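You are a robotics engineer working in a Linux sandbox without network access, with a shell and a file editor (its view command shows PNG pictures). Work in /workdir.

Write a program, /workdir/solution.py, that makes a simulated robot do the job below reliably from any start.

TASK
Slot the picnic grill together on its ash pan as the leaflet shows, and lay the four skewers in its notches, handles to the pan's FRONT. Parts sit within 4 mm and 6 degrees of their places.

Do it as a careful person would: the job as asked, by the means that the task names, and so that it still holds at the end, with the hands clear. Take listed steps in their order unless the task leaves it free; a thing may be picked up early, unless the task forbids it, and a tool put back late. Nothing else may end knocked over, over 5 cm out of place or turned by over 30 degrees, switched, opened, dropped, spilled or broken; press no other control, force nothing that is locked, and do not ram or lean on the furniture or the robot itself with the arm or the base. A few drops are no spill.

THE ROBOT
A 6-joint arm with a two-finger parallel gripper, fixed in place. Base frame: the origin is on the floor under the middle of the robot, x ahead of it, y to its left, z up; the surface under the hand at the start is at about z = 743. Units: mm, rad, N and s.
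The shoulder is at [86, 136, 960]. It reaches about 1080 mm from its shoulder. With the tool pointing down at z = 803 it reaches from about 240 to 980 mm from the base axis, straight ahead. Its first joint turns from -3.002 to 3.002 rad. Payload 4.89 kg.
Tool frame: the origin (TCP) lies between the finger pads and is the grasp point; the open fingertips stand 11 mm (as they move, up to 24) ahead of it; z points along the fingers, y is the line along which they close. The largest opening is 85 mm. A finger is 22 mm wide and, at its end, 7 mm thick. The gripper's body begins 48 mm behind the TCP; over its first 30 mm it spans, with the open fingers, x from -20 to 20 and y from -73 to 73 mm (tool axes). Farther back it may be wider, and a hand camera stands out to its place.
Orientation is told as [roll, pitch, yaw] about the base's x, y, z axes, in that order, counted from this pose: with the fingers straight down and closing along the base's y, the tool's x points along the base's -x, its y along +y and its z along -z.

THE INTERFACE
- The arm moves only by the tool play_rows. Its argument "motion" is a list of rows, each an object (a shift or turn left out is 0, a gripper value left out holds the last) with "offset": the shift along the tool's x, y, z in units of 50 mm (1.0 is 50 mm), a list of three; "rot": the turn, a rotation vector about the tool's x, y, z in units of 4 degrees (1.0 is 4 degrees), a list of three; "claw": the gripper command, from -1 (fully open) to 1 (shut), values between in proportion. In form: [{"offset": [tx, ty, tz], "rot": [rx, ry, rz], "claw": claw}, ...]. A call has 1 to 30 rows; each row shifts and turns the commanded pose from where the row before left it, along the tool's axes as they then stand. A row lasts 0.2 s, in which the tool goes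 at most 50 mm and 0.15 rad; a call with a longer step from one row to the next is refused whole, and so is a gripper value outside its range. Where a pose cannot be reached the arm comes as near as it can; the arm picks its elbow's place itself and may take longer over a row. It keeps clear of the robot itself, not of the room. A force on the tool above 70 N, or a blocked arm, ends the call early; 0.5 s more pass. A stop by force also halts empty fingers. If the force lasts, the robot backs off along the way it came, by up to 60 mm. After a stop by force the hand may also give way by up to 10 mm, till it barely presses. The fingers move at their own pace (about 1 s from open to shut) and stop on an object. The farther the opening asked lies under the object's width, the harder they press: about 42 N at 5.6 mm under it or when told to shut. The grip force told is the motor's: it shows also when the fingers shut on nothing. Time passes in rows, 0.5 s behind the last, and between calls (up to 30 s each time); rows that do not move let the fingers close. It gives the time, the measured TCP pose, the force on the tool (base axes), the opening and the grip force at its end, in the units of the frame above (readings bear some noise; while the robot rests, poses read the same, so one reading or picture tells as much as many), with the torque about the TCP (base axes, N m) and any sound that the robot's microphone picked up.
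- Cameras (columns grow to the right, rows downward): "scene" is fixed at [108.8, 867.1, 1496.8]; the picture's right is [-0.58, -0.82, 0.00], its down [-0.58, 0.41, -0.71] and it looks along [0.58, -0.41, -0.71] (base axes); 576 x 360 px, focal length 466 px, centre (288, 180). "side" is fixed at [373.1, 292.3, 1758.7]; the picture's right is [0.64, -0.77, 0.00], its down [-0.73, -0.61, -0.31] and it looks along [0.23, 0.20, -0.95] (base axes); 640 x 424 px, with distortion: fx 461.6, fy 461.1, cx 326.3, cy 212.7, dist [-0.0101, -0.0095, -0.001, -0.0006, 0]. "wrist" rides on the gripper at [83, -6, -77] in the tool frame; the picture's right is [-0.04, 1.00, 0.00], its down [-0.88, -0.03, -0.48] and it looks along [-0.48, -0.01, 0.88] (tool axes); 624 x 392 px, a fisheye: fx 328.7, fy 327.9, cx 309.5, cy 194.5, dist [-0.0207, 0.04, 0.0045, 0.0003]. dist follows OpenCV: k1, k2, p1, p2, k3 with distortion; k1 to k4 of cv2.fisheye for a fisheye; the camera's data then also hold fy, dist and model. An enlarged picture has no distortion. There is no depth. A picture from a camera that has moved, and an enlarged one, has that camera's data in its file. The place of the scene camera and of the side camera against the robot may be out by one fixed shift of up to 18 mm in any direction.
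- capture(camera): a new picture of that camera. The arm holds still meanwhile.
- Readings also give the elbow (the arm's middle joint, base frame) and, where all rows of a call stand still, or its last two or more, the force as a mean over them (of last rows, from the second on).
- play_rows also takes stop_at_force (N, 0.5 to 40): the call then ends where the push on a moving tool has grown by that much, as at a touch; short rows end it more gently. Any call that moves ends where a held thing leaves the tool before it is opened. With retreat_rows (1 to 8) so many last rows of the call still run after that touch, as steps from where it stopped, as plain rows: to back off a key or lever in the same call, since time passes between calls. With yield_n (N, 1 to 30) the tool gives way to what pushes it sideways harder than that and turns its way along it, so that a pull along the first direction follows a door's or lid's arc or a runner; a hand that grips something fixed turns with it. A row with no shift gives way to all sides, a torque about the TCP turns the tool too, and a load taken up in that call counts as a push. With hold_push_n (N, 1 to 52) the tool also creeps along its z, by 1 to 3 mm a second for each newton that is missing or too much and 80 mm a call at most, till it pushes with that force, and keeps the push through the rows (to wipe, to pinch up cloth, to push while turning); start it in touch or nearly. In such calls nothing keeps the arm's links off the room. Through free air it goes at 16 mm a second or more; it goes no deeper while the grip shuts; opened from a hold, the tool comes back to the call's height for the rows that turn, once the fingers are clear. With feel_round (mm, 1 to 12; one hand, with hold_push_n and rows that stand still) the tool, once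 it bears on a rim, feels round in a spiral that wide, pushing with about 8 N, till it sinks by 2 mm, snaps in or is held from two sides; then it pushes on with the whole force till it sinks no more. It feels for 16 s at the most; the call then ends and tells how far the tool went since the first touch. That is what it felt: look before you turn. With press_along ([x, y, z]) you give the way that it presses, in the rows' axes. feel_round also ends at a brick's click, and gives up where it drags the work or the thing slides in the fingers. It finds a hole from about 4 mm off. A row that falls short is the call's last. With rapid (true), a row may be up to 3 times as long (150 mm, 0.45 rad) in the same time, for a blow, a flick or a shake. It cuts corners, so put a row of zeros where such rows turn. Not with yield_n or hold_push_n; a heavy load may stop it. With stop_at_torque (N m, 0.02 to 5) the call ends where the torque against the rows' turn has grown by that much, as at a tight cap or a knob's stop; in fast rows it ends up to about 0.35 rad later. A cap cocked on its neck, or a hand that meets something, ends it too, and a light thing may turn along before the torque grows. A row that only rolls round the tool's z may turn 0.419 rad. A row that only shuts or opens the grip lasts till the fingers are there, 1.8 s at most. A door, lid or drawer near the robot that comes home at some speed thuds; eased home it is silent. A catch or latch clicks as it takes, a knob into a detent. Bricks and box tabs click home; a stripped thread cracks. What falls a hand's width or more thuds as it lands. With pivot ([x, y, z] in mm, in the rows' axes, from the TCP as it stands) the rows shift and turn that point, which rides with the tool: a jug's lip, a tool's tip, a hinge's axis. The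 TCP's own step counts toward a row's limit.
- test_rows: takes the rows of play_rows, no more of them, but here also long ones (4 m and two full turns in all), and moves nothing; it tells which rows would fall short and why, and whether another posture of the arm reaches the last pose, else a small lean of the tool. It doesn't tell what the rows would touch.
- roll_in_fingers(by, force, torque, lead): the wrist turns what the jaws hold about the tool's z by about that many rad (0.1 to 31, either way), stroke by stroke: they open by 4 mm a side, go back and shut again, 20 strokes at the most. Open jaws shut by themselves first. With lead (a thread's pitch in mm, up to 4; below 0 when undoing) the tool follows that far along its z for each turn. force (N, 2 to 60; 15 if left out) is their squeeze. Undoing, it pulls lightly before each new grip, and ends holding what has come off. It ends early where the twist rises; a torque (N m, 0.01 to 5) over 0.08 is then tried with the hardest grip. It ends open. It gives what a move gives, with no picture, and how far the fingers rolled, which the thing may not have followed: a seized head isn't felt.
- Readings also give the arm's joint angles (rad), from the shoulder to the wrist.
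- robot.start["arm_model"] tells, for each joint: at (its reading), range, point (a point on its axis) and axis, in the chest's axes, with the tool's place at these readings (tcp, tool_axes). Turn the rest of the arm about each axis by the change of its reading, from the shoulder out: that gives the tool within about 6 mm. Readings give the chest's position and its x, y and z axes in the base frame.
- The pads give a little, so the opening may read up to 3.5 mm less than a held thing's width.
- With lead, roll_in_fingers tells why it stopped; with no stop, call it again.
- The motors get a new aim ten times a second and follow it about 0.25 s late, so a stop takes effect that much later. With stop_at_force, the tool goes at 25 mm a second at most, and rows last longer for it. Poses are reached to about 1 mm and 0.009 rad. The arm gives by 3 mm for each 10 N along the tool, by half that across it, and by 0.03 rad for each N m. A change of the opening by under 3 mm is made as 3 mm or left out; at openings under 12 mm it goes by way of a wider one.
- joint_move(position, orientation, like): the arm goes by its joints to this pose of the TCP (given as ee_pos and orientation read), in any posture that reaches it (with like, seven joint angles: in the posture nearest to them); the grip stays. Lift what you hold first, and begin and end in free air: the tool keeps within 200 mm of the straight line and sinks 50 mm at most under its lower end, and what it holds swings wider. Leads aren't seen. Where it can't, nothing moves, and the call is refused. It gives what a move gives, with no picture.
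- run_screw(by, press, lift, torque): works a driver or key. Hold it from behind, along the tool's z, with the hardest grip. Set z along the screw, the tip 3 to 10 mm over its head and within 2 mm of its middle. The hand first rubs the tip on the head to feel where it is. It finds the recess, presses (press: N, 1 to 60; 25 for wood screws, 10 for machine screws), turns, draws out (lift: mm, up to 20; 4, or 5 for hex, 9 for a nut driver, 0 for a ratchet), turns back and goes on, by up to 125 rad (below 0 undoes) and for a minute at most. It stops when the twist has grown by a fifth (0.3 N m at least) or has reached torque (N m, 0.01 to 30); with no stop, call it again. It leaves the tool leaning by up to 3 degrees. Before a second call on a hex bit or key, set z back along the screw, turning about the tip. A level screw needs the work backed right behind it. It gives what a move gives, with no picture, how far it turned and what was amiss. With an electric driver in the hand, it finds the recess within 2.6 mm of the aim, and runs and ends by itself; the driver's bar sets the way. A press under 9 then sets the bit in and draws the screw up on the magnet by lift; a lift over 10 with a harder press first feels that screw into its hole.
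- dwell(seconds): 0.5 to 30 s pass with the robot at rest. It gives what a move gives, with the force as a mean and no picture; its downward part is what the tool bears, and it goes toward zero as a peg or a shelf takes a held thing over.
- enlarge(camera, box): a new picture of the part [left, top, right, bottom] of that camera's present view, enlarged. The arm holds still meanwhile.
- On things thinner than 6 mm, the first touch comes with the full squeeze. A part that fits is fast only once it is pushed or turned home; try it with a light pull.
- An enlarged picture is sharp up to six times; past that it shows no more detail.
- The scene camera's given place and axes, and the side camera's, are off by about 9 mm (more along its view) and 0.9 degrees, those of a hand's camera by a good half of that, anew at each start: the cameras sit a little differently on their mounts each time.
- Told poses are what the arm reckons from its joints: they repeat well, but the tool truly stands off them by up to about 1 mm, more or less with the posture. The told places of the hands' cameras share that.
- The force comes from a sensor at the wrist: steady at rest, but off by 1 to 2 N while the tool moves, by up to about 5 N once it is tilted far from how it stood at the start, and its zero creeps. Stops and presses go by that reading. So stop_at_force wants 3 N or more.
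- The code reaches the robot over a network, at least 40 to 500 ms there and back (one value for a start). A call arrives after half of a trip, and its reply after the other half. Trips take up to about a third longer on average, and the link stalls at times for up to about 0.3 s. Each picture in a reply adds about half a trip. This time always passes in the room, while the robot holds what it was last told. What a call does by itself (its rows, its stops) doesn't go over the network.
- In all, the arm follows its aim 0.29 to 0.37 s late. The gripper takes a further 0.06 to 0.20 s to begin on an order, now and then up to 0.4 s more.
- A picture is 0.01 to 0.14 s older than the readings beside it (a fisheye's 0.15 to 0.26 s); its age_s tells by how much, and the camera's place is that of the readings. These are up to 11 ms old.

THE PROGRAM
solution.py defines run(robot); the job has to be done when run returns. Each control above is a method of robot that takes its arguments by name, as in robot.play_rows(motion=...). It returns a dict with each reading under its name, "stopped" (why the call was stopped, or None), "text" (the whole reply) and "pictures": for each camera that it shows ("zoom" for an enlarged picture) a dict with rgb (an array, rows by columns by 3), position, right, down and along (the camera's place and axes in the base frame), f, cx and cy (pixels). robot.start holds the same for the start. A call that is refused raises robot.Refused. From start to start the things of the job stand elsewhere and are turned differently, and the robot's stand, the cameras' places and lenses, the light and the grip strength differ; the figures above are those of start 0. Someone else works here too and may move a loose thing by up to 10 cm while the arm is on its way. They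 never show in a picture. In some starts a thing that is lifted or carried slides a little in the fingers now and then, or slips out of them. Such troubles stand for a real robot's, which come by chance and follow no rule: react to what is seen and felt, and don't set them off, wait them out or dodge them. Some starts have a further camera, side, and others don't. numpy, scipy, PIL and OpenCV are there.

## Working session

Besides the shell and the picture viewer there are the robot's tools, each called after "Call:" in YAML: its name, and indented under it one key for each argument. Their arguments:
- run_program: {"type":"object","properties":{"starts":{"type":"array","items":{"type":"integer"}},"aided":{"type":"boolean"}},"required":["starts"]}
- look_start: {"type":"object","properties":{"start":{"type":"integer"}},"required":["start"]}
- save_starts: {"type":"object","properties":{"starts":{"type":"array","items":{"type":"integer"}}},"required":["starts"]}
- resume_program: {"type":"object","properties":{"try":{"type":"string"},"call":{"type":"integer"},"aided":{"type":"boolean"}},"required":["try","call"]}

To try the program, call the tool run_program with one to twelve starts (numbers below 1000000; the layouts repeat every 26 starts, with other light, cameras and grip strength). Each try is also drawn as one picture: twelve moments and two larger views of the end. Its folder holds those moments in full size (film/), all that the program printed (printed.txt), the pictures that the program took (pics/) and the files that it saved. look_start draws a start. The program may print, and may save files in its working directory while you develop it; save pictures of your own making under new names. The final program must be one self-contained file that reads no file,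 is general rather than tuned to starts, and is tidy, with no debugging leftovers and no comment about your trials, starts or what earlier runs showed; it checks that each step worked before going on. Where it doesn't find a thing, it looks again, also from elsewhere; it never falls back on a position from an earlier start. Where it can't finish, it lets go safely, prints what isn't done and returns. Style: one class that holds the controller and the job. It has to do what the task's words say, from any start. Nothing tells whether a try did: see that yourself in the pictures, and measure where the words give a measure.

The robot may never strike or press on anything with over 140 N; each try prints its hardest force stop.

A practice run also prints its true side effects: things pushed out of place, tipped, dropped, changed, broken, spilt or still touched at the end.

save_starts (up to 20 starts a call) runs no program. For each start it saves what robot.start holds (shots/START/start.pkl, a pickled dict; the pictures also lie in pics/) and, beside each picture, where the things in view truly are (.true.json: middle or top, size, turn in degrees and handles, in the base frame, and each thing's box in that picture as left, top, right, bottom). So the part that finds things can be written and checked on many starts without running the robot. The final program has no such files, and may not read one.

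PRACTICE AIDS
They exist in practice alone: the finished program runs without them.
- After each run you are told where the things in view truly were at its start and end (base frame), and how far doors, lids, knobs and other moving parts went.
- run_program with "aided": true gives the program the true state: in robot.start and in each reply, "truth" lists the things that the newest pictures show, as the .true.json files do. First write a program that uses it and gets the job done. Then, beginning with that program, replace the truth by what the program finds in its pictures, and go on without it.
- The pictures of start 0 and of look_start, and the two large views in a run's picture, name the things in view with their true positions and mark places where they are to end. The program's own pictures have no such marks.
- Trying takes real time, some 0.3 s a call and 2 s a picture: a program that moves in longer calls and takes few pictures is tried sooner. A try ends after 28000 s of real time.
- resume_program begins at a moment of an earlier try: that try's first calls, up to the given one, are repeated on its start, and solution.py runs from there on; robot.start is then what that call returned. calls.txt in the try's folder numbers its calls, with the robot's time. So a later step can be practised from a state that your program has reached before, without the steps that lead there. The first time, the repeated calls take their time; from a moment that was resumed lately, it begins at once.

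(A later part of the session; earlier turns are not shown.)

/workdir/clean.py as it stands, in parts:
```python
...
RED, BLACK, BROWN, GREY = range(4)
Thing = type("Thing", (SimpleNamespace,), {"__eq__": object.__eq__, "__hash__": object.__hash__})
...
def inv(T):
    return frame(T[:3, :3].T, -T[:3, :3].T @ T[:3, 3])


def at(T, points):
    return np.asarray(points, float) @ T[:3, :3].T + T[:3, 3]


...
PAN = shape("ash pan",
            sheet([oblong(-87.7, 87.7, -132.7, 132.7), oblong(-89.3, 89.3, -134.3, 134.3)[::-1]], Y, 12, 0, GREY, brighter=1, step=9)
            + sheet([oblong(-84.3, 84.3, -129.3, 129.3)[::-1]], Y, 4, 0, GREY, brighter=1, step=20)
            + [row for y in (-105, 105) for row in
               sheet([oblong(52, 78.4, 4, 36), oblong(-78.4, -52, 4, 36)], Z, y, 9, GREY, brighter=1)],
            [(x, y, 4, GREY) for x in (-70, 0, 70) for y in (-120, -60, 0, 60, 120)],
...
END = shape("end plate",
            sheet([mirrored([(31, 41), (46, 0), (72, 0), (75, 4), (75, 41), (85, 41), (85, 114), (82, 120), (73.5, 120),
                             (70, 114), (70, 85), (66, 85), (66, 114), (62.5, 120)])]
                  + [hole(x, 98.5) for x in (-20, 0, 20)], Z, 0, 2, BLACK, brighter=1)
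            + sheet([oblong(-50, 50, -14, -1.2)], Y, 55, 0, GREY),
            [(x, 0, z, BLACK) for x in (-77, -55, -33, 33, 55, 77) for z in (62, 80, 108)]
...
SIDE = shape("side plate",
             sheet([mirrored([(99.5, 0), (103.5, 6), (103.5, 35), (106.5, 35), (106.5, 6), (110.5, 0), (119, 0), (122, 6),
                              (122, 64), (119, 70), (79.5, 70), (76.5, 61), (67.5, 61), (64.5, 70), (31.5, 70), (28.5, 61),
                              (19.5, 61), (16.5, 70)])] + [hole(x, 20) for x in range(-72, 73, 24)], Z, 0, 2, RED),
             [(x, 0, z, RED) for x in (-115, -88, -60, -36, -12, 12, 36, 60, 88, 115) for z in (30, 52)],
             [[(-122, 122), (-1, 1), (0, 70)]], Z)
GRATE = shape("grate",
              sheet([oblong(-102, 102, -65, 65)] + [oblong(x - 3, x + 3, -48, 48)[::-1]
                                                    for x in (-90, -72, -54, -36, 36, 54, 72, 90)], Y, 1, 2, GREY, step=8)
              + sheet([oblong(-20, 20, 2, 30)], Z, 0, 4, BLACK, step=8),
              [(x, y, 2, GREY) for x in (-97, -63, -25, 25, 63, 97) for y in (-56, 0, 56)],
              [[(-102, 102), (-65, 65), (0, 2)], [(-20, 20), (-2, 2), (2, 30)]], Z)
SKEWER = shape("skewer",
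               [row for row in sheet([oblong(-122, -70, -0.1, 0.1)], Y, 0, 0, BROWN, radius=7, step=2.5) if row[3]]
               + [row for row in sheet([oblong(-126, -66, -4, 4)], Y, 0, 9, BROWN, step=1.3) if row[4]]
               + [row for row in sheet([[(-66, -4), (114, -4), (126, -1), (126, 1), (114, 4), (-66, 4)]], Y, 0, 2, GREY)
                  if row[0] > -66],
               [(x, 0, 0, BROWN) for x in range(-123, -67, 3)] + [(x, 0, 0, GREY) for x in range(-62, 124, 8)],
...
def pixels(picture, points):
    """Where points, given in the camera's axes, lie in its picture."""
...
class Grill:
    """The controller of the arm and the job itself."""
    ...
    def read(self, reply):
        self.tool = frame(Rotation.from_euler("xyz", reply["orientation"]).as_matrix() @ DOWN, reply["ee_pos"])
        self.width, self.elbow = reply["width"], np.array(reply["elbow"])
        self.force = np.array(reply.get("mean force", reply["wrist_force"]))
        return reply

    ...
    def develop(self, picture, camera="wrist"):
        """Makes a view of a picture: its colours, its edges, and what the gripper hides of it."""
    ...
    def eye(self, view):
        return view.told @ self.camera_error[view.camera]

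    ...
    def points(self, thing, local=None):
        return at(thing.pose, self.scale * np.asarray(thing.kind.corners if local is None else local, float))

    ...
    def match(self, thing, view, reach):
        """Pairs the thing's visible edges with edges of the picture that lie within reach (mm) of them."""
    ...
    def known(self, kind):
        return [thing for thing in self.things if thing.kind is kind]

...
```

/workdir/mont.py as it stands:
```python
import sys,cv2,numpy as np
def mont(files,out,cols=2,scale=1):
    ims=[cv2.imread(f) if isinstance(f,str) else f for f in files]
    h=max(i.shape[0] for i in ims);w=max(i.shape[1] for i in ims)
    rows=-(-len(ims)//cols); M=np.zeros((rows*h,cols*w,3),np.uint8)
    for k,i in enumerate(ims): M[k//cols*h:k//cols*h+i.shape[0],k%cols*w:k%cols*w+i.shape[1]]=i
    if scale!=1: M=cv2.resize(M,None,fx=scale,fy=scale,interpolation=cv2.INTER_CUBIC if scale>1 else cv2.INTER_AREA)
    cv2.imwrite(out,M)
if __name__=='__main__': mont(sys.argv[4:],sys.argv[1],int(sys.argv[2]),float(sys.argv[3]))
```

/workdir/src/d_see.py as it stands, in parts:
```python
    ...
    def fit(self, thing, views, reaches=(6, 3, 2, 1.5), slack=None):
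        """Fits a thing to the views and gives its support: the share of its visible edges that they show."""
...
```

Call:
run_program:
  starts: [2,13,18,22]
  aided: true

```text
start 2: the program ran to its end; ended at 768 s after 293 calls; force stops 0; side effects: none; picture: runs/014_start2/film.png
truly, at the start (base frame, mm): steel ash pan middle [553.0, 339.0, 761.0], turned -84.0 degrees; black end plate middle [514.0, 738.0, 813.0], turned 4.0 degrees; red side plate middle [523.0, 609.0, 788.0], turned -176.0 degrees; black end plate middle [519.0, 672.0, 813.0], turned 4.0 degrees; red side plate middle [528.0, 543.0, 788.0], turned -176.0 degrees; fire grate middle [537.0, -42.0, 767.0], turned 174.0 degrees; flat skewer middle [557.0, 141.0, 767.0], turned -96.0 degrees; flat skewer middle [553.0, 108.0, 767.0], turned -96.0 degrees; flat skewer middle [550.0, 75.0, 767.0], turned -96.0 degrees; flat skewer middle [546.0, 42.0, 767.0], turned -96.0 degrees; plate rack middle [521.0, 645.0, 760.0], turned -86.0 degrees
truly, at the end (base frame, mm): steel ash pan middle [554.0, 339.0, 761.0], turned -83.0 degrees; black end plate middle [543.0, 439.0, 808.0], turned 7.0 degrees; red side plate middle [486.0, 331.0, 834.0], turned -83.0 degrees; black end plate middle [566.0, 240.0, 808.0], turned -173.0 degrees; red side plate middle [623.0, 347.0, 834.0], turned -83.0 degrees; fire grate middle [554.0, 338.0, 818.0], turned 97.0 degrees; flat skewer middle [541.0, 264.0, 861.0], turned -83.0 degrees; flat skewer middle [536.0, 312.0, 861.0], turned -83.0 degrees; flat skewer middle [529.0, 361.0, 861.0], turned -83.0 degrees; flat skewer middle [523.0, 410.0, 861.0], turned -83.0 degrees; plate rack middle [520.0, 641.0, 760.0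], turned -86.0 degrees; picnic grill leaflet middle [889.0, 321.0, 876.0], turned -78.0 degrees
The grill is built and the four skewers lie in its notches.

start 13: the program ran to its end; ended at 810 s after 329 calls; force stops 0; side effects: none; picture: runs/014_start13/film.png
truly, at the start (base frame, mm): steel ash pan middle [590.0, 359.0, 748.0], turned -82.0 degrees; black end plate middle [532.0, 751.0, 800.0], turned 13.0 degrees; red side plate middle [562.0, 626.0, 775.0], turned -5.0 degrees; black end plate middle [547.0, 687.0, 800.0], turned 13.0 degrees; red side plate middle [576.0, 562.0, 775.0], turned -167.0 degrees; fire grate middle [579.0, -43.0, 754.0], turned 170.0 degrees; flat skewer middle [609.0, 134.0, 753.0], turned -100.0 degrees; flat skewer middle [611.0, 102.0, 753.0], turned -99.0 degrees; flat skewer middle [604.0, 66.0, 753.0], turned -104.0 degrees; flat skewer middle [593.0, 38.0, 753.0], turned -100.0 degrees; skewer board middle [590.0, 23.0, 741.0], turned -100.0 degrees
truly, at the end (base frame, mm): steel ash pan middle [589.0, 358.0, 748.0], turned -82.0 degrees; black end plate middle [576.0, 457.0, 795.0], turned 8.0 degrees; red side plate middle [657.0, 368.0, 820.0], turned 97.0 degrees; black end plate middle [602.0, 260.0, 795.0], turned -172.0 degrees; red side plate middle [521.0, 350.0, 820.0], turned -83.0 degrees; fire grate middle [589.0, 359.0, 805.0], turned -83.0 degrees; flat skewer middle [577.0, 283.0, 847.0], turned -82.0 degrees; flat skewer middle [572.0, 332.0, 847.0], turned -83.0 degrees; flat skewer middle [565.0, 380.0, 847.0], turned -83.0 degrees; flat skewer middle [559.0, 428.0, 847.0], turned -83.0 degrees; plate rack middle [554.0, 660.0, 747.0], turned -77.0 degrees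; picnic grill leaflet middle [901.0, 395.0, 863.0], turned -76.0 degrees
The grill is built and the four skewers lie in its notches.

start 18: the program ran to its end; ended at 861 s after 308 calls; force stops 0; side effects: none; picture: runs/014_start18/film.png
truly, at the start (base frame, mm): steel ash pan middle [536.0, 358.0, 759.0], turned -82.0 degrees; black end plate middle [559.0, 780.0, 811.0], turned 7.0 degrees; red side plate middle [574.0, 650.0, 786.0], turned -173.0 degrees; black end plate middle [566.0, 714.0, 811.0], turned 7.0 degrees; red side plate middle [582.0, 584.0, 786.0], turned -173.0 degrees; fire grate middle [568.0, -7.0, 764.0], turned 179.0 degrees; flat skewer middle [577.0, 196.0, 763.0], turned -104.0 degrees; flat skewer middle [572.0, 148.0, 763.0], turned -91.0 degrees; flat skewer middle [577.0, 112.0, 763.0], turned -91.0 degrees; flat skewer middle [570.0, 80.0, 763.0], turned -91.0 degrees; plate rack middle [570.0, 686.0, 758.0], turned -83.0 degrees
truly, at the end (base frame, mm): steel ash pan middle [537.0, 358.0, 759.0], turned -82.0 degrees; black end plate middle [524.0, 458.0, 806.0], turned 8.0 degrees; red side plate middle [469.0, 348.0, 832.0], turned -82.0 degrees; black end plate middle [552.0, 258.0, 806.0], turned -172.0 degrees; red side plate middle [608.0, 368.0, 832.0], turned -82.0 degrees; fire grate middle [537.0, 358.0, 816.0], turned 98.0 degrees; flat skewer middle [525.0, 281.0, 860.0], turned -82.0 degrees; flat skewer middle [504.0, 428.0, 860.0], turned -82.0 degrees; flat skewer middle [517.0, 331.0, 860.0], turned -82.0 degrees; flat skewer middle [512.0, 380.0, 860.0], turned -82.0 degrees; plate rack middle [570.0, 685.0, 758.0], turned -83.0 degrees; picnic grill leaflet middle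 [889.0, 424.0, 873.0], turned -97.0 degrees
The grill is built and the four skewers lie in its notches.

start 22: the program ran to its end; ended at 1304 s after 371 calls; force stops 1, the hardest at 70 N; side effects: none; picture: runs/014_start22/film.png
truly, at the start (base frame, mm): steel ash pan middle [591.0, 312.0, 764.0], turned -91.0 degrees; black end plate middle [637.0, 709.0, 817.0], turned -6.0 degrees; red side plate middle [624.0, 579.0, 791.0], turned -6.0 degrees; black end plate middle [630.0, 643.0, 817.0], turned -6.0 degrees; red side plate middle [617.0, 513.0, 791.0], turned 174.0 degrees; fire grate middle [563.0, -46.0, 771.0], turned -4.0 degrees; flat skewer middle [576.0, 129.0, 770.0], turned -94.0 degrees; flat skewer middle [574.0, 97.0, 770.0], turned -94.0 degrees; flat skewer middle [571.0, 65.0, 770.0], turned -94.0 degrees; flat skewer middle [569.0, 34.0, 770.0], turned -94.0 degrees; skewer board middle [568.0, 19.0, 758.0], turned -94.0 degrees; picnic grill leaflet middle [923.0, 276.0, 878.0], turned -91.0 degrees
truly, at the end (base frame, mm): steel ash pan middle [592.0, 312.0, 764.0], turned -91.0 degrees; black end plate middle [594.0, 413.0, 812.0], turned -1.0 degrees; red side plate middle [523.0, 313.0, 837.0], turned -91.0 degrees; black end plate middle [590.0, 211.0, 812.0], turned 179.0 degrees; red side plate middle [662.0, 310.0, 837.0], turned 89.0 degrees; fire grate middle [591.0, 312.0, 822.0], turned 89.0 degrees; flat skewer middle [568.0, 237.0, 865.0], turned -91.0 degrees; flat skewer middle [570.0, 336.0, 865.0], turned -91.0 degrees; flat skewer middle [571.0, 386.0, 865.0], turned -91.0 degrees; flat skewer middle [569.0, 288.0, 865.0], turned -91.0 degrees; plate rack middle [627.0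, 614.0, 763.0], turned -96.0 degrees; picnic grill leaflet middle [923.0, 276.0, 878.0], turned -91.0 degrees
The grill is built and the four skewers lie in its notches.
```

```bash
cd /workdir; sed -n '12,200p' runs/014_start22/log.txt | grep -v 'confirm.*True ash' | cut -c1-190
```

```text
95#38 find v16 skewer ske s0.83 t0/0 e[0.3 0.4 1.2] y-0.3; ske s0.82 t0/0 e[-0.3 0.1 1.2] y-0.3; ske s0.69 t0/0 e[0.0 -0.2 1.2] y-0.3; ske s0.68 t0/0 e[-0.0 -0.3 1.1] y-0.3 
107#41 find_front v17 [1.00 -0.02 0.00] [591.6 311.9 747.3] 
113#46 enlist v20 scene True [12.6 2.7 3.2] [-0.6 -0.3 -0.0] 
113#49 enlist v23 side True [2.1 7.9 -11.2] [-0.5 1.0 0.2] 
129#53 confirm v25 True end s0.73 t2/1 e[0.3 0.3 0.2] y-0.1  
148#60 take end plate True cost 0.6 G[0 0 95] z[0.35 0.00 -0.94] open 29 spare 40 off[0.3 -0.4 -0.2] w2.1 g23.8 F[-1.2 0.6 0.9] 
165#65 check_grip v26 end s0.05 t0/0 e[0.3 -0.1 0.1] y-0.2 G[-0.3 0.0 95.1] z[0.35 0.00 -0.94] 
174#68 put True left[0.9 -0.1 -0.7] F[-1.2 1.0 -1.9] held True 
190#76 confirm v28 True end s0.50 t1/0 e[1.4 0.9 -1.7] y-0.2 seat[2.1 1.2 -2.4] a1.3 
201#80 confirm v30 True end s0.71 t2/1 e[0.4 -0.3 0.2] y-0.1  
224#88 take end plate True cost 0.2 G[0 0 95] z[0.18 0.00 -0.98] open 29 spare 76 off[-0.5 -0.7 -0.5] w2.1 g23.8 F[-2.1 -1.4 0.6] 
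245#93 check_grip v31 end s0.05 t1/1 e[-0.4 -0.6 0.8] y-0.3 G[-0.3 0.0 102.6] z[0.16 0.00 -0.99] 
254#96 put True left[0.4 -0.3 -0.7] F[0.0 0.2 -2.1] held True 
269#104 confirm v33 True end s0.60 t0/0 e[0.3 0.1 -0.7] y-0.3 seat[-0.6 0.1 -1.5] a0.4 
269#104 confirm v33 True end s0.51 t1/0 e[1.0 0.9 -1.5] y-0.2 seat[1.8 1.4 -2.2] a1.3 
286#108 confirm v35 True sid s0.75 t0/0 e[0.3 -0.1 0.8] y-0.0  
314#116 take side plate True cost 0.5 G[0 0 44] z[0.00 0.00 -1.00] open 28 spare 176 off[-0.1 -0.1 -0.5] w2.1 g23.6 F[-0.5 1.6 1.2] 
326#120 check_grip v36 sid s0.01 t1/1 e[0.0 -0.9 0.5] y0.1 G[0.1 0.0 44.0] z[0.00 0.00 -1.00] 
336#123 put True left[0.7 0.4 -0.4] F[-1.0 0.5 -2.0] held True 
353#131 confirm v38 True sid s0.81 t1/0 e[0.8 -0.8 -0.1] y-0.3 seat[0.0 -1.3 -1.5] a0.6 
364#135 confirm v40 True sid s0.75 t0/0 e[0.8 0.5 0.8] y-0.1  
388#143 take side plate True cost 0.2 G[0 0 44] z[0.00 0.00 -1.00] open 22 spare 115 off[-0.2 0.9 0.0] w2.1 g23.3 F[-0.2 0.5 0.6] 
401#147 check_grip v41 sid s0.04 t1/0 e[0.0 0.4 0.1] y-0.2 G[0.3 0.0 48.4] z[0.00 0.00 -1.00] 
410#150 put True left[0.7 -0.3 -0.6] F[-0.6 0.9 -1.6] held True 
427#158 confirm v43 True sid s0.78 t0/0 e[0.2 -0.1 1.0] y-0.2 seat[-0.2 -1.0 -0.4] a0.2 
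427#158 confirm v43 True sid s0.76 t1/0 e[0.5 0.1 0.3] y-0.3 seat[-0.2 -1.1 -1.1] a0.7 
440#162 confirm v45 True gra s0.90 t2/1 e[0.4 -0.1 0.7] y-0.4  
460#169 take grate True cost 0.4 G[0 0 29] z[0.00 0.00 -1.00] open 24 spare 108 off[0.1 -0.1 0.2] w4.0 g26.0 F[-0.8 -0.0 1.1] 
464#171 weigh 9.8 
545#182 ease_out [562.8 -53.9 785.2] 
549#184 weigh 11.0 
630#195 ease_out [561.8 -65.6 785.5] 
634#197 weigh 10.6 
713#208 !! ['stopped in row 2: the force on the tool passed its limit at 70 N (the readings are from after the stop); the c'] [562.6, -79.0, 781.5]
713#208 ease_out [560.9 -78.0 785.9] 
717#210 weigh 3.9 
720#211 lift True F[-1.0 0.7 -3.9] unl -0.7 
730#215 check_grip v47 gra s0.16 t4/0 e[0.3 0.4 -2.3] y-0.3 G[-1.2 0.0 28.0] z[0.07 0.00 -1.00] 
741#218 put True left[-0.4 0.1 -2.4] F[0.6 1.7 1.4] held True 
760#226 confirm v49 True gra s0.83 t0/0 e[0.8 -0.2 0.3] y0.0 seat[-0.2 0.2 -0.7] a0.4 
800#230 confirm v51 True ske s0.75 t0/0 e[0.5 0.2 1.1] y0.1  
849#237 take skewer True cost 5.5 G[-21 -3 20] z[0.00 0.15 -0.99] open 15 spare 151 off[0.5 -0.1 -0.1] w8.4 g28.9 F[-0.4 0.1 0.2] 
861#242 check_grip v53 ske s0.20 t0/0 e[-0.4 -0.5 0.7] y-0.4 G[-20.9 -3.0 19.8] z[0.00 0.15 -0.99] 
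869#245 put True left[0.5 -0.2 -0.1] F[-0.2 0.3 0.4] held True 
883#252 confirm v55 True ske s0.83 t0/0 e[0.5 -0.3 0.9] y-0.1 seat[0.9 -0.6 -0.2] a0.5 
924#256 confirm v57 True ske s0.73 t0/0 e[0.2 -0.2 0.9] y0.1  
968#263 take skewer True cost 5.6 G[-21 -3 20] z[0.00 0.15 -0.99] open 15 spare 182 off[-0.7 -1.0 -0.4] w8.4 g28.7 F[-0.3 -0.2 1.1] 
980#268 check_grip v59 ske s0.16 t0/0 e[0.4 0.5 0.8] y0.3 G[-20.2 -3.0 19.8] z[0.00 0.15 -0.99] 
988#271 put True left[0.8 -0.5 -0.0] F[-0.5 0.0 -0.1] held True 
1001#278 confirm v61 True ske s0.83 t0/0 e[0.1 0.0 1.0] y-0.3 seat[0.4 -0.9 0.0] a0.5 
1001#278 confirm v61 True ske s0.83 t1/0 e[0.5 -0.5 1.2] y-0.1 seat[0.8 -0.6 0.2] a0.6 
1040#282 confirm v63 True ske s0.73 t0/0 e[-0.2 0.2 1.1] y0.1  
1084#289 take skewer True cost 5.5 G[-21 -3 20] z[0.00 0.15 -0.99] open 15 spare 214 off[-0.3 -1.8 1.7] w8.4 g29.1 F[0.1 -0.1 0.5] 
1094#292 !! ['heard: thud', 'stopped in row 5: the held thing left the tool; the commanded pose is now the measured one'] [548.5, 263.9, 939.9]
1094#292 travel STOP [0 -21 -0] F[-0.3 -0.3 0.5] 
1094#292 put False left[0.3 -21.3 54.7] F[-0.3 -0.3 0.5] held False 
1107#299 confirm v65 True ske s0.82 t0/0 e[0.2 -0.0 1.0] y-0.3 seat[0.4 -0.8 0.1] a0.4 
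1107#299 confirm v65 True ske s0.82 t1/0 e[0.6 -0.5 1.2] y-0.1 seat[0.8 -0.5 0.2] a0.5 
1121#305 find v68 skewer ske s0.53 t1/56 e[0.0 -2.7 2.9] y-2.9 
1142#309 confirm v70 False ske s0.05 t0/56 e[3.0 -53.2 6.2] y-4.3  
1151#313 confirm v72 True ske s0.83 t0/0 e[0.3 -0.0 0.9] y-0.3 seat[0.4 -0.8 -0.1] a0.4 
1151#313 confirm v72 True ske s0.82 t1/0 e[0.7 -0.5 1.0] y-0.1 seat[0.8 -0.5 -0.0] a0.5 
1165#319 find v75 skewer ske s0.75 t0/0 e[-0.7 -0.2 0.8] y0.3 
1182#323 confirm v77 True ske s0.73 t0/0 e[-0.3 -0.5 1.3] y0.1  
1202#330 take skewer True cost 0.1 G[-87 0 13] z[0.00 0.00 -1.00] open 28 spare 162 off[0.3 0.0 0.4] w14.1 g28.6 F[-0.6 0.6 0.7] 
1214#335 check_grip v79 ske s0.12 t0/0 e[-0.0 0.2 1.2] y0.4 G[-87.3 0.0 12.6] z[0.00 0.00 -1.00] 
1222#338 put True left[-0.0 0.1 -0.3] F[-0.6 0.5 0.3] held True 
1235#345 confirm v81 True ske s0.82 t0/0 e[0.3 0.1 0.8] y-0.3 seat[0.4 -0.8 -0.2] a0.4 
1235#345 confirm v81 True ske s0.82 t0/0 e[0.7 -0.3 0.8] y-0.1 seat[0.8 -0.5 -0.2] a0.5 
1235#345 confirm v81 True ske s0.85 t1/0 e[0.1 -0.1 0.6] y-0.4 seat[0.2 0.2 -0.3] a0.6 
1248#349 confirm v83 True ske s0.50 t1/56 e[0.7 -2.9 1.1] y-2.8  
1271#356 take skewer True cost 1.8 G[-96 0 18] z[0.43 0.00 -0.90] open 28 spare 108 off[0.1 0.0 -0.2] w14.1 g29.3 F[-1.7 1.0 0.8] 
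1281#361 check_grip v85 ske s0.11 t1/55 e[0.3 -0.3 -0.2] y-0.9 G[-95.9 0.0 18.1] z[0.43 0.00 -0.90] 
1290#364 put True left[0.4 0.1 2.2] F[-2.0 1.3 5.2] held True 
1303#371 confirm v87 True ske s0.82 t0/0 e[0.1 -0.1 0.8] y-0.3 seat[0.4 -0.9 -0.1] a0.4 
1303#371 confirm v87 True ske s0.82 t1/0 e[0.5 -0.5 0.9] y-0.1 seat[0.8 -0.5 -0.1] a0.5 
1303#371 confirm v87 True ske s0.84 t0/0 e[-0.0 0.4 0.6] y-0.2 seat[0.2 -1.0 -0.4] a0.4 
1303#371 confirm v87 True ske s0.84 t1/0 e[-0.1 -0.3 0.7] y-0.4 seat[0.1 0.1 -0.2] a0.6 
1303#371 END cpu 327
```

```bash
cd /workdir && cat > r.py <<'E'
# offline restore of a logged view
import pickle,glob,sys,cv2,numpy as np,time
from mont import mont
exec(open('/workdir/clean.py').read())
KINDS={k.name:k for k in (PAN,END,SIDE,GRATE,SKEWER)}
def raw(run,n): return pickle.load(open(f'/workdir/runs/{run}/v{n:03d}.pkl','rb'))
def load(run,*ns):
    g=Grill.__new__(Grill); views=[]
    for n in ns:
        d=raw(run,n); vars(g).update(d['state']); g.lenses=d['lenses']; g.chance=np.random.default_rng(0); g.last_seen={}
        g.things=[Thing(kind=KINDS[k],pose=p,tries=0,h=h) for k,p,h in d['things']]
        g.held=next((t for t in g.things if t.h),None); g.pan=next(iter(g.known(PAN)),None)
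        l=dict(d['lens']); l['rgb']=cv2.imdecode(l['rgb'],1); v=g.develop(l,d['camera']); v.truth=g.truth=d['truth']; views.append(v)
    return g,views
def bgr(v): return np.ascontiguousarray(v.lens['rgb'][...,::-1])
def fm(v,d=1): return "["+" ".join(f"{x:.{d}f}" for x in v)+"]"
def tru(truth,kind): return [t for t in truth if {'skewer':'flat skewer'}.get(kind.name,kind.name) in t['name']]
def terr(g,th):
    c=g.points(th,th.kind.middle); l=tru(g.truth,th.kind)
    o=f"{th.kind.name[:3]} s{getattr(th,'support',0):.2f} t{np.degrees(np.arccos(np.clip(th.pose[2,2],-1,1))):.0f}"
    if not l: return o
    t=min(l,key=lambda t:np.linalg.norm(c-t['centre'])); per=360 if th.kind in(END,SKEWER) else 180
    dy=(np.degrees(np.arctan2(th.pose[1,0],th.pose[0,0]))-t['yaw']-(90 if th.kind in(PAN,SKEWER) else 0)+per/2)%per-per/2
    return o+f"/{t['tilt']} e{fm(c-t['centre'])} y{dy:.1f}"
def draw(g,v,things=None):
    im=bgr(v).copy(); im[v.hidden>0]//=2; im[v.hidden>0,0]+=60
    for th in g.things if things is None else things:
        m=g.match(th,v,1.2)
        if not m: continue
        ok=set(m.found[m.close]); uv=pixels(v.lens,at(inv(g.eye(v)),g.points(th,th.kind.edges[m.seen,:3])))
        for i,p in zip(m.seen,uv): cv2.circle(im,tuple((p*8).astype(int).tolist()),9,(0,255,0) if i in ok else (255,0,255),-1,cv2.LINE_AA,3)
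    return im
if __name__=='__main__':
    ims=[]
    for n in sys.argv[2:]:
        g,(v,)=load(sys.argv[1],int(n)); ims.append(draw(g,v))
    mont(ims,'/workdir/pics/a.png',min(3,len(ims)),0.75 if len(ims)>2 else 1)
E
for s in 2 13 18; do echo == $s; grep -E 'take|!!|STOP|False|END|NONE' runs/014_start$s/log.txt | cut -c1-150; done; python3 - <<'E'
from r import *
for n in (45,51): print([(t['name'],t['centre'],t['yaw']) for t in raw('014_start22',n)['truth'] if 'board' in t['name']])
E
python3 r.py 014_start22 26 28 36 46 52 83
```

```text
== 2
123#60 take end plate True cost 0.5 G[0 0 94] z[0.00 0.00 -1.00] open 28 spare 44 off[-0.6 -0.6 -0.5] w2.0 g37.7 F[0.3 1.6 -0.3] 
188#88 take end plate True cost 0.1 G[0 0 94] z[0.00 0.00 -1.00] open 28 spare 96 off[1.3 0.6 -0.4] w2.0 g37.4 F[0.3 0.8 -0.4] 
262#115 take side plate True cost 0.5 G[0 0 43] z[0.00 0.00 -1.00] open 29 spare 217 off[0.1 0.1 -0.0] w2.0 g37.7 F[-0.3 2.1 0.1] 
323#141 take side plate True cost 0.1 G[0 0 43] z[0.00 0.00 -1.00] open 22 spare 162 off[-0.3 0.4 1.4] w2.0 g37.5 F[-0.6 1.0 -0.5] 
388#167 take grate True cost 0.4 G[0 0 29] z[0.00 0.00 -1.00] open 24 spare 99 off[-0.2 -0.2 -0.2] w4.1 g40.0 F[-0.2 0.4 0.1] 
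499#197 take skewer True cost 1.8 G[-86 -7 15] z[0.00 0.43 -0.90] open 27 spare 80 off[0.2 -0.9 1.2] w13.9 g42.5 F[0.6 -0.5 0.8] 
594#224 take skewer True cost 1.7 G[-86 -7 15] z[0.00 0.43 -0.90] open 27 spare 113 off[1.1 -1.1 -1.1] w13.9 g42.6 F[0.7 -0.5 1.3] 
683#251 take skewer True cost 1.8 G[-86 -7 15] z[0.00 0.43 -0.90] open 27 spare 135 off[1.1 -0.2 0.9] w13.9 g42.6 F[0.7 -0.3 1.2] 
740#278 take skewer True cost 0.5 G[-89 -3 17] z[0.15 0.15 -0.98] open 27 spare 125 off[0.3 -0.8 1.4] w13.9 g42.7 F[0.3 0.6 -0.1] 
768#293 END cpu 208
== 13
129#66 take end plate True cost 0.6 G[0 0 93] z[0.18 0.00 -0.98] open 28 spare 57 off[-1.0 -0.3 -0.0] w1.9 g36.9 F[-0.2 -1.9 -0.1] 
192#94 take end plate True cost 0.1 G[0 0 93] z[0.00 0.00 -1.00] open 28 spare 72 off[1.2 0.3 0.1] w1.9 g37.5 F[-0.0 -0.8 0.2] 
262#122 take side plate True cost 0.5 G[0 0 42] z[0.35 0.00 -0.94] open 22 spare 166 off[-1.9 2.0 1.1] w1.9 g37.0 F[-0.1 -0.8 0.2] 
323#152 take side plate True cost 0.2 G[0 0 42] z[0.00 0.00 -1.00] open 22 spare 221 off[-0.5 0.9 -0.3] w1.9 g36.8 F[1.6 0.1 -0.0] 
389#178 take side plate True cost 0.4 G[0 0 42] z[0.00 0.00 -1.00] open 22 spare 163 off[-0.4 -1.2 -0.3] w1.9 g37.1 F[0.0 0.8 0.4] 
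453#207 take grate True cost 0.9 G[0 0 29] z[0.00 0.00 -1.00] open 24 spare 99 off[1.6 0.1 -0.1] w4.0 g39.8 F[-0.1 -0.4 0.1] 
547#236 take skewer True cost 1.4 G[-85 0 13] z[0.00 0.00 -1.00] open 19 spare 190 off[-0.0 -0.1 -0.5] w13.6 g42.6 F[0.2 0.1 0.1] 
643#262 take skewer True cost 2.2 G[-20 0 13] z[0.00 0.00 -1.00] open 15 spare 214 off[0.0 -0.0 -0.4] w7.7 g43.1 F[0.1 0.2 0.0] 
734#288 take skewer True cost 2.3 G[-85 -9 18] z[0.00 0.43 -0.90] open 27 spare 147 off[0.6 -0.4 -0.8] w14.1 g42.4 F[-1.2 0.0 -0.7] 
784#314 take skewer True cost 0.3 G[-85 0 13] z[0.00 0.00 -1.00] open 27 spare 226 off[0.5 0.6 -0.2] w13.6 g43.0 F[-0.1 0.5 0.8] 
810#329 END cpu 360
== 18
132#60 take end plate True cost 0.6 G[0 0 95] z[0.35 0.00 -0.94] open 28 spare 38 off[-0.2 0.1 -0.1] w1.9 g33.0 F[-0.4 -1.1 0.1] 
201#88 take end plate True cost 0.2 G[0 0 95] z[0.18 0.00 -0.98] open 28 spare 65 off[1.2 0.6 0.0] w1.9 g33.4 F[-0.3 0.2 -0.2] 
227#96 feel STOP [-1 -0 28] F[-0.2 -0.7 -3.4] M[0.09, -0.01, -0.01] 
298#123 take side plate True cost 0.5 G[0 0 44] z[0.00 0.00 -1.00] open 28 spare 149 off[-0.2 0.3 0.0] w1.9 g34.2 F[-0.2 0.5 0.1] 
362#149 take side plate True cost 0.2 G[0 0 44] z[0.00 0.00 -1.00] open 22 spare 95 off[0.0 0.1 -0.4] w1.9 g33.6 F[0.1 -0.5 -0.0] 
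430#175 take grate True cost 0.4 G[0 0 29] z[0.00 0.00 -1.00] open 24 spare 99 off[0.9 0.0 -0.6] w4.0 g35.6 F[-0.1 -0.5 0.0] 
538#205 take skewer True cost 1.1 G[-87 0 13] z[0.00 0.00 -1.00] open 20 spare 189 off[1.5 1.0 0.0] w13.9 g38.6 F[0.2 -0.1 0.3] 
641#231 take skewer True cost 2.4 G[-87 -7 15] z[0.00 0.43 -0.90] open 28 spare 75 off[-0.2 0.5 -0.5] w14.4 g38.2 F[0.5 -0.7 -0.3] 
734#260 take skewer True cost 0.1 G[-87 0 13] z[0.00 0.00 -1.00] open 28 spare 183 off[-0.3 0.2 0.4] w13.9 g38.8 F[0.3 -0.4 0.5] 
825#289 take skewer True cost 8.5 G[-12 -5 17] z[-0.43 0.27 -0.86] open 15 spare 213 off[-1.4 -1.0 -0.7] w8.4 g38.9 F[0.8 0.0 -0.6] 
861#308 END cpu 305
[('skewer board', [568.0, 19.0, 758.0], -94.0)]
[('skewer board', [567.0, -6.0, 758.0], -97.0)]
```

View /workdir/pics/a.png

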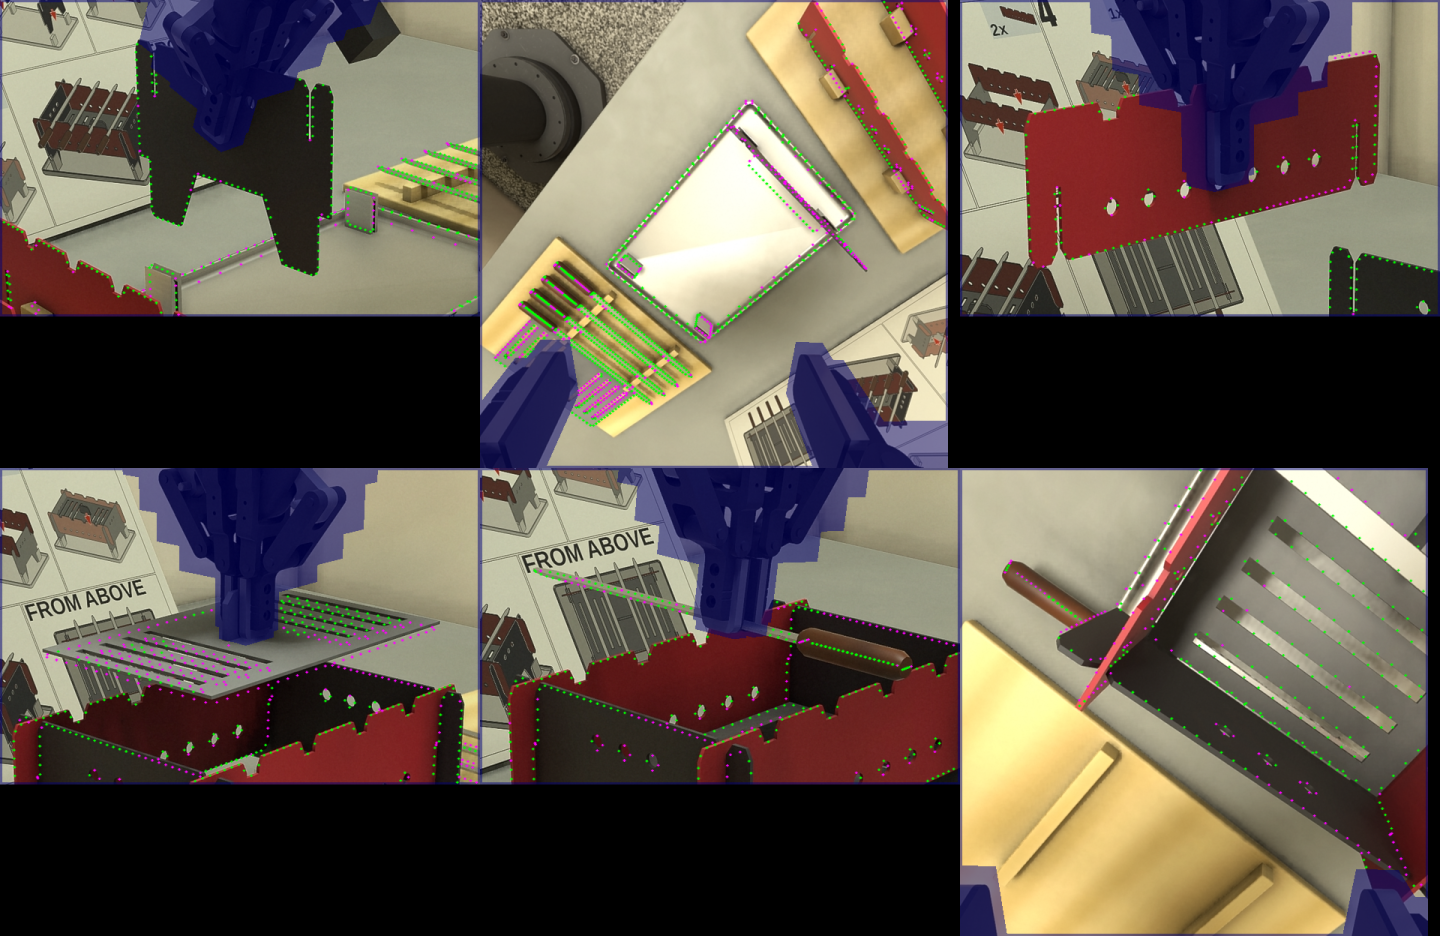

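```bash
cd /workdir && grep -A9 '^262#122' runs/014_start13/log.txt | cut -c1-150; grep -A8 '^201#88' runs/014_start18/log.txt | cut -c1-150; grep -h check_grip runs/014_start{2,13,18}/log.txt | cut -d' ' -f3- | cut -c1-100
```

```text
262#122 take side plate True cost 0.5 G[0 0 42] z[0.35 0.00 -0.94] open 22 spare 166 off[-1.9 2.0 1.1] w1.9 g37.0 F[-0.1 -0.8 0.2] 
276#128 check_grip v39 sid s0.01 t14/14 e[-0.4 1.3 -2.3] y-0.3 G[-0.4 0.0 41.8] z[0.35 0.00 -0.94] 
287#133 put True left[-0.0 0.5 -1.5] F[1.0 0.3 -1.9] held True 
301#141 confirm v41 True ash s0.54 t0/0 e[-0.3 -0.1 -1.6] y-0.9  
301#141 confirm v41 True sid s0.63 t2/0 e[-2.4 -1.2 1.1] y0.7 seat[-0.5 2.6 3.4] a1.6 
309#145 confirm v43 True sid s0.44 t0/0 e[-1.5 0.7 -0.7] y-0.1 seat[0.7 2.0 1.5] a0.3 
323#152 take side plate True cost 0.2 G[0 0 42] z[0.00 0.00 -1.00] open 22 spare 221 off[-0.5 0.9 -0.3] w1.9 g36.8 F[1.6 0.1 -0.0] 
335#156 check_grip v44 sid s0.02 t1/1 e[-0.0 0.4 -2.4] y-0.1 G[-1.0 0.0 44.8] z[0.01 0.00 -1.00] 
343#159 put True left[-0.3 0.6 -0.6] F[-0.4 -0.2 -2.7] held True 
357#167 confirm v46 True ash s0.52 t0/0 e[0.3 -0.2 -1.5] y-0.9  
201#88 take end plate True cost 0.2 G[0 0 95] z[0.18 0.00 -0.98] open 28 spare 65 off[1.2 0.6 0.0] w1.9 g33.4 F[-0.3 0.2 -0.2] 
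221#93 check_grip v31 end s0.07 t0/0 e[0.1 -0.4 -0.3] y-0.2 G[0.6 0.0 95.8] z[0.18 0.00 -0.98] 
227#96 feel STOP [-1 -0 28] F[-0.2 -0.7 -3.4] M[0.09, -0.01, -0.01] 
241#101 check_grip v32 end s0.05 t0/0 e[0.1 0.3 0.4] y-0.2 G[0.6 0.0 95.8] z[0.18 0.00 -0.98] 
248#104 put True left[0.0 -0.2 0.6] F[-0.2 0.7 -2.7] held True 
263#112 confirm v34 True ash s0.59 t0/0 e[1.0 -0.0 0.3] y0.1  
263#112 confirm v34 True end s0.66 t1/0 e[0.8 0.2 -0.4] y-0.0 seat[-0.4 0.2 -1.0] a0.6 
263#112 confirm v34 True end s0.66 t1/1 e[1.1 0.5 0.1] y0.1 seat[0.4 0.6 -0.3] a1.3 
278#116 confirm v36 True sid s0.75 t0/0 e[0.1 0.4 0.5] y-0.2  
v26 end s0.06 t0/0 e[-1.4 -1.2 -0.4] y0.1 G[2.4 0.0 95.2] z[0.00 0.00 -1.00] 
v31 end s0.02 t0/0 e[-0.3 -0.8 -0.3] y0.0 G[0.2 0.0 94.2] z[0.00 0.00 -1.00] 
v36 sid s0.02 t0/0 e[0.1 -1.8 -0.4] y-0.2 G[-0.2 0.0 43.2] z[0.00 0.00 -1.00] 
v41 sid s0.02 t0/0 e[0.4 -2.2 -0.0] y0.0 G[-0.2 0.0 42.3] z[0.00 0.00 -1.00] 
v47 gra s0.16 t0/0 e[0.2 -0.3 0.5] y-0.2 G[0.1 0.0 29.2] z[0.00 0.00 -1.00] 
v53 ske s0.00 t0/0 e[-0.4 -0.7 -0.1] y-0.1 G[-86.4 -7.2 14.9] z[0.00 0.43 -0.90] 
v59 ske s0.06 t0/1 e[0.1 -1.2 0.4] y0.1 G[-86.9 -7.7 15.9] z[0.00 0.43 -0.90] 
v65 ske s0.00 t1/1 e[0.4 -0.2 -0.6] y-0.0 G[-87.4 -7.3 15.1] z[0.00 0.43 -0.90] 
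v71 ske s0.00 t0/0 e[-0.8 -0.6 0.4] y-0.0 G[-89.2 -2.4 16.1] z[0.15 0.15 -0.98] 
v29 end s0.00 t0/0 e[0.7 -0.5 -3.6] y0.1 G[0.4 0.0 93.2] z[0.18 0.00 -0.98] 
v34 end s0.04 t0/0 e[0.3 -0.2 -3.4] y0.1 G[0.3 0.0 92.8] z[0.00 0.00 -1.00] 
v39 sid s0.01 t14/14 e[-0.4 1.3 -2.3] y-0.3 G[-0.4 0.0 41.8] z[0.35 0.00 -0.94] 
v44 sid s0.02 t1/1 e[-0.0 0.4 -2.4] y-0.1 G[-1.0 0.0 44.8] z[0.01 0.00 -1.00] 
v49 sid s0.01 t14/14 e[-1.1 2.2 -1.3] y0.1 G[-2.9 0.0 41.6] z[-0.00 0.00 -1.00] 
v55 gra s0.13 t0/0 e[0.1 -2.0 -3.5] y-0.1 G[-0.7 0.0 29.1] z[0.00 0.00 -1.00] 
v61 ske s0.15 t0/0 e[-2.3 -0.2 -3.3] y-0.1 G[-85.5 0.0 13.4] z[0.00 0.00 -1.00] 
v67 ske s0.15 t1/1 e[-2.6 -0.5 -3.2] y-0.2 G[-20.2 0.0 13.4] z[0.00 0.00 -1.00] 
v73 ske s0.08 t0/1 e[-0.9 1.1 -1.2] y0.4 G[-86.1 -9.0 18.6] z[0.00 0.43 -0.90] 
v79 ske s0.11 t0/0 e[-2.8 -0.4 -2.6] y-0.3 G[-86.0 0.0 12.8] z[0.00 0.00 -1.00] 
v26 end s0.01 t0/0 e[0.2 0.2 0.6] y-0.3 G[0.2 0.0 95.5] z[0.35 0.00 -0.94] 
v31 end s0.07 t0/0 e[0.1 -0.4 -0.3] y-0.2 G[0.6 0.0 95.8] z[0.18 0.00 -0.98] 
v32 end s0.05 t0/0 e[0.1 0.3 0.4] y-0.2 G[0.6 0.0 95.8] z[0.18 0.00 -0.98] 
v37 sid s0.01 t1/0 e[-0.4 0.7 0.7] y-0.2 G[0.2 0.0 43.7] z[0.00 0.00 -1.00] 
v42 sid s0.01 t0/0 e[0.3 0.6 -0.1] y-0.1 G[-0.0 0.0 44.5] z[0.00 0.00 -1.00] 
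v48 gra s0.15 t0/0 e[-0.1 0.4 1.2] y0.1 G[-0.9 0.0 29.6] z[0.00 0.00 -1.00] 
v54 ske s0.03 t0/0 e[0.9 0.0 0.2] y-0.1 G[-90.5 0.0 12.9] z[0.00 0.00 -1.00] 
v60 ske s0.05 t29/28 e[0.7 -0.9 1.2] y0.3 G[-87.3 -7.6 15.7] z[0.00 0.43 -0.90] 
v66 ske s0.06 t14/14 e[0.7 0.5 0.3] y0.3 G[-88.3 0.0 12.6] z[0.01 0.00 -1.00] 
v72 ske s0.14 t14/14 e[1.1 -0.3 1.8] y0.3 G[-11.2 -5.3 17.0] z[-0.43 0.27 -0.86] 
```

```bash
cd /workdir && python3 - <<'E'
from r import *
ims=[]
for n in (29,37,42):
    g,(v,)=load('014_start13',n); ims.append(draw(g,v))
for n in (29,37,42):
    g,(v,)=load('014_start13',n); ims.append(np.dstack([v.colours[BLACK],v.colours[GREY]*.4,v.colours[RED]]).__mul__(255).astype(np.uint8))
print(g.tint)
mont(ims,'pics/a.png',3,.75)
g,(v,)=load('014_start13',29); print(terr(g,g.held)); g.fit(g.held,[v],(8,5,3,2),[0.003, 0.15, 0.003, 10, 0.3, 10]); print(terr(g,g.held))
E
sed -n 6,24p runs/014_start13/log.txt | cut -c1-170
```

```text
{'wrist': array([1.13025792, 1.        , 0.94666561]), 'scene': array([1.1273346, 1.       , 0.874688 ], dtype=float32), 'side': array([1.1531297 , 1.        , 0.97810453], dtype=float32)}
end s0.00 t0/0 e[0.6 -0.5 -3.5] y0.1
end s0.85 t0/0 e[0.7 -0.5 -3.6] y0.1
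30#19 calibrate True scale 1.006 table 727.7 gra s0.90 t0/0 e[-0.3 0.4 -2.6] y-0.2[(1.007, 730.0)] 
30#19 find v7 ash pan ash s0.38 t0/0 e[-0.4 -1.5 -2.2] y-1.1 
44#26 find v10 ash pan ash s0.58 t0/0 e[-0.6 -0.5 -1.9] y-0.9 
44#26 find v10 side plate sid s0.58 t0/0 e[2.0 0.0 -5.4] y-1.2 
57#32 find v13 side plate sid s0.47 t1/0 e[-1.0 0.4 -3.2] y-0.9 
57#32 find v13 end plate end s0.53 t2/1 e[0.2 0.7 -3.9] y-0.3; end s0.58 t1/1 e[0.9 0.7 -3.7] y-0.3 
74#38 find v16 side plate sid s0.43 t11/0 e[-2.4 7.6 -2.4] y-0.3 
74#38 find v16 end plate  
90#44 find v19 skewer ske s0.74 t0/0 e[-1.9 1.1 0.4] y0.0; ske s0.65 t0/0 e[-0.8 0.2 0.1] y-0.2; ske s0.62 t0/0 e[-0.9 0.6 -0.2] y-0.4; ske s0.55 t0/0 e[-0.4 0.7 -0.4] y-
99#47 find_front v20 [0.99 0.12 -0.00] [589.4 358.5 728.0] 
103#52 enlist v23 scene True [2.2 13.8 11.0] [0.1 0.1 0.1] 
103#55 enlist v26 side True [6.2 -8.8 7.8] [-0.5 -0.4 -0.2] 
114#59 confirm v28 True end s0.69 t1/1 e[0.6 0.9 -3.9] y-0.2  
129#66 take end plate True cost 0.6 G[0 0 93] z[0.18 0.00 -0.98] open 28 spare 57 off[-1.0 -0.3 -0.0] w1.9 g36.9 F[-0.2 -1.9 -0.1] 
144#71 check_grip v29 end s0.00 t0/0 e[0.7 -0.5 -3.6] y0.1 G[0.4 0.0 93.2] z[0.18 0.00 -0.98] 
151#74 put True left[-0.2 -0.1 -1.4] F[-0.3 0.1 -2.2] held True 
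163#82 confirm v31 True ash s0.59 t0/0 e[-0.5 -0.1 -1.8] y-0.8  
163#82 confirm v31 True end s0.60 t0/0 e[1.3 -0.5 -3.1] y-0.1 seat[0.4 -0.0 -0.6] a0.4 
172#86 confirm v33 True end s0.72 t1/1 e[-0.1 0.6 -3.8] y-0.3  
```

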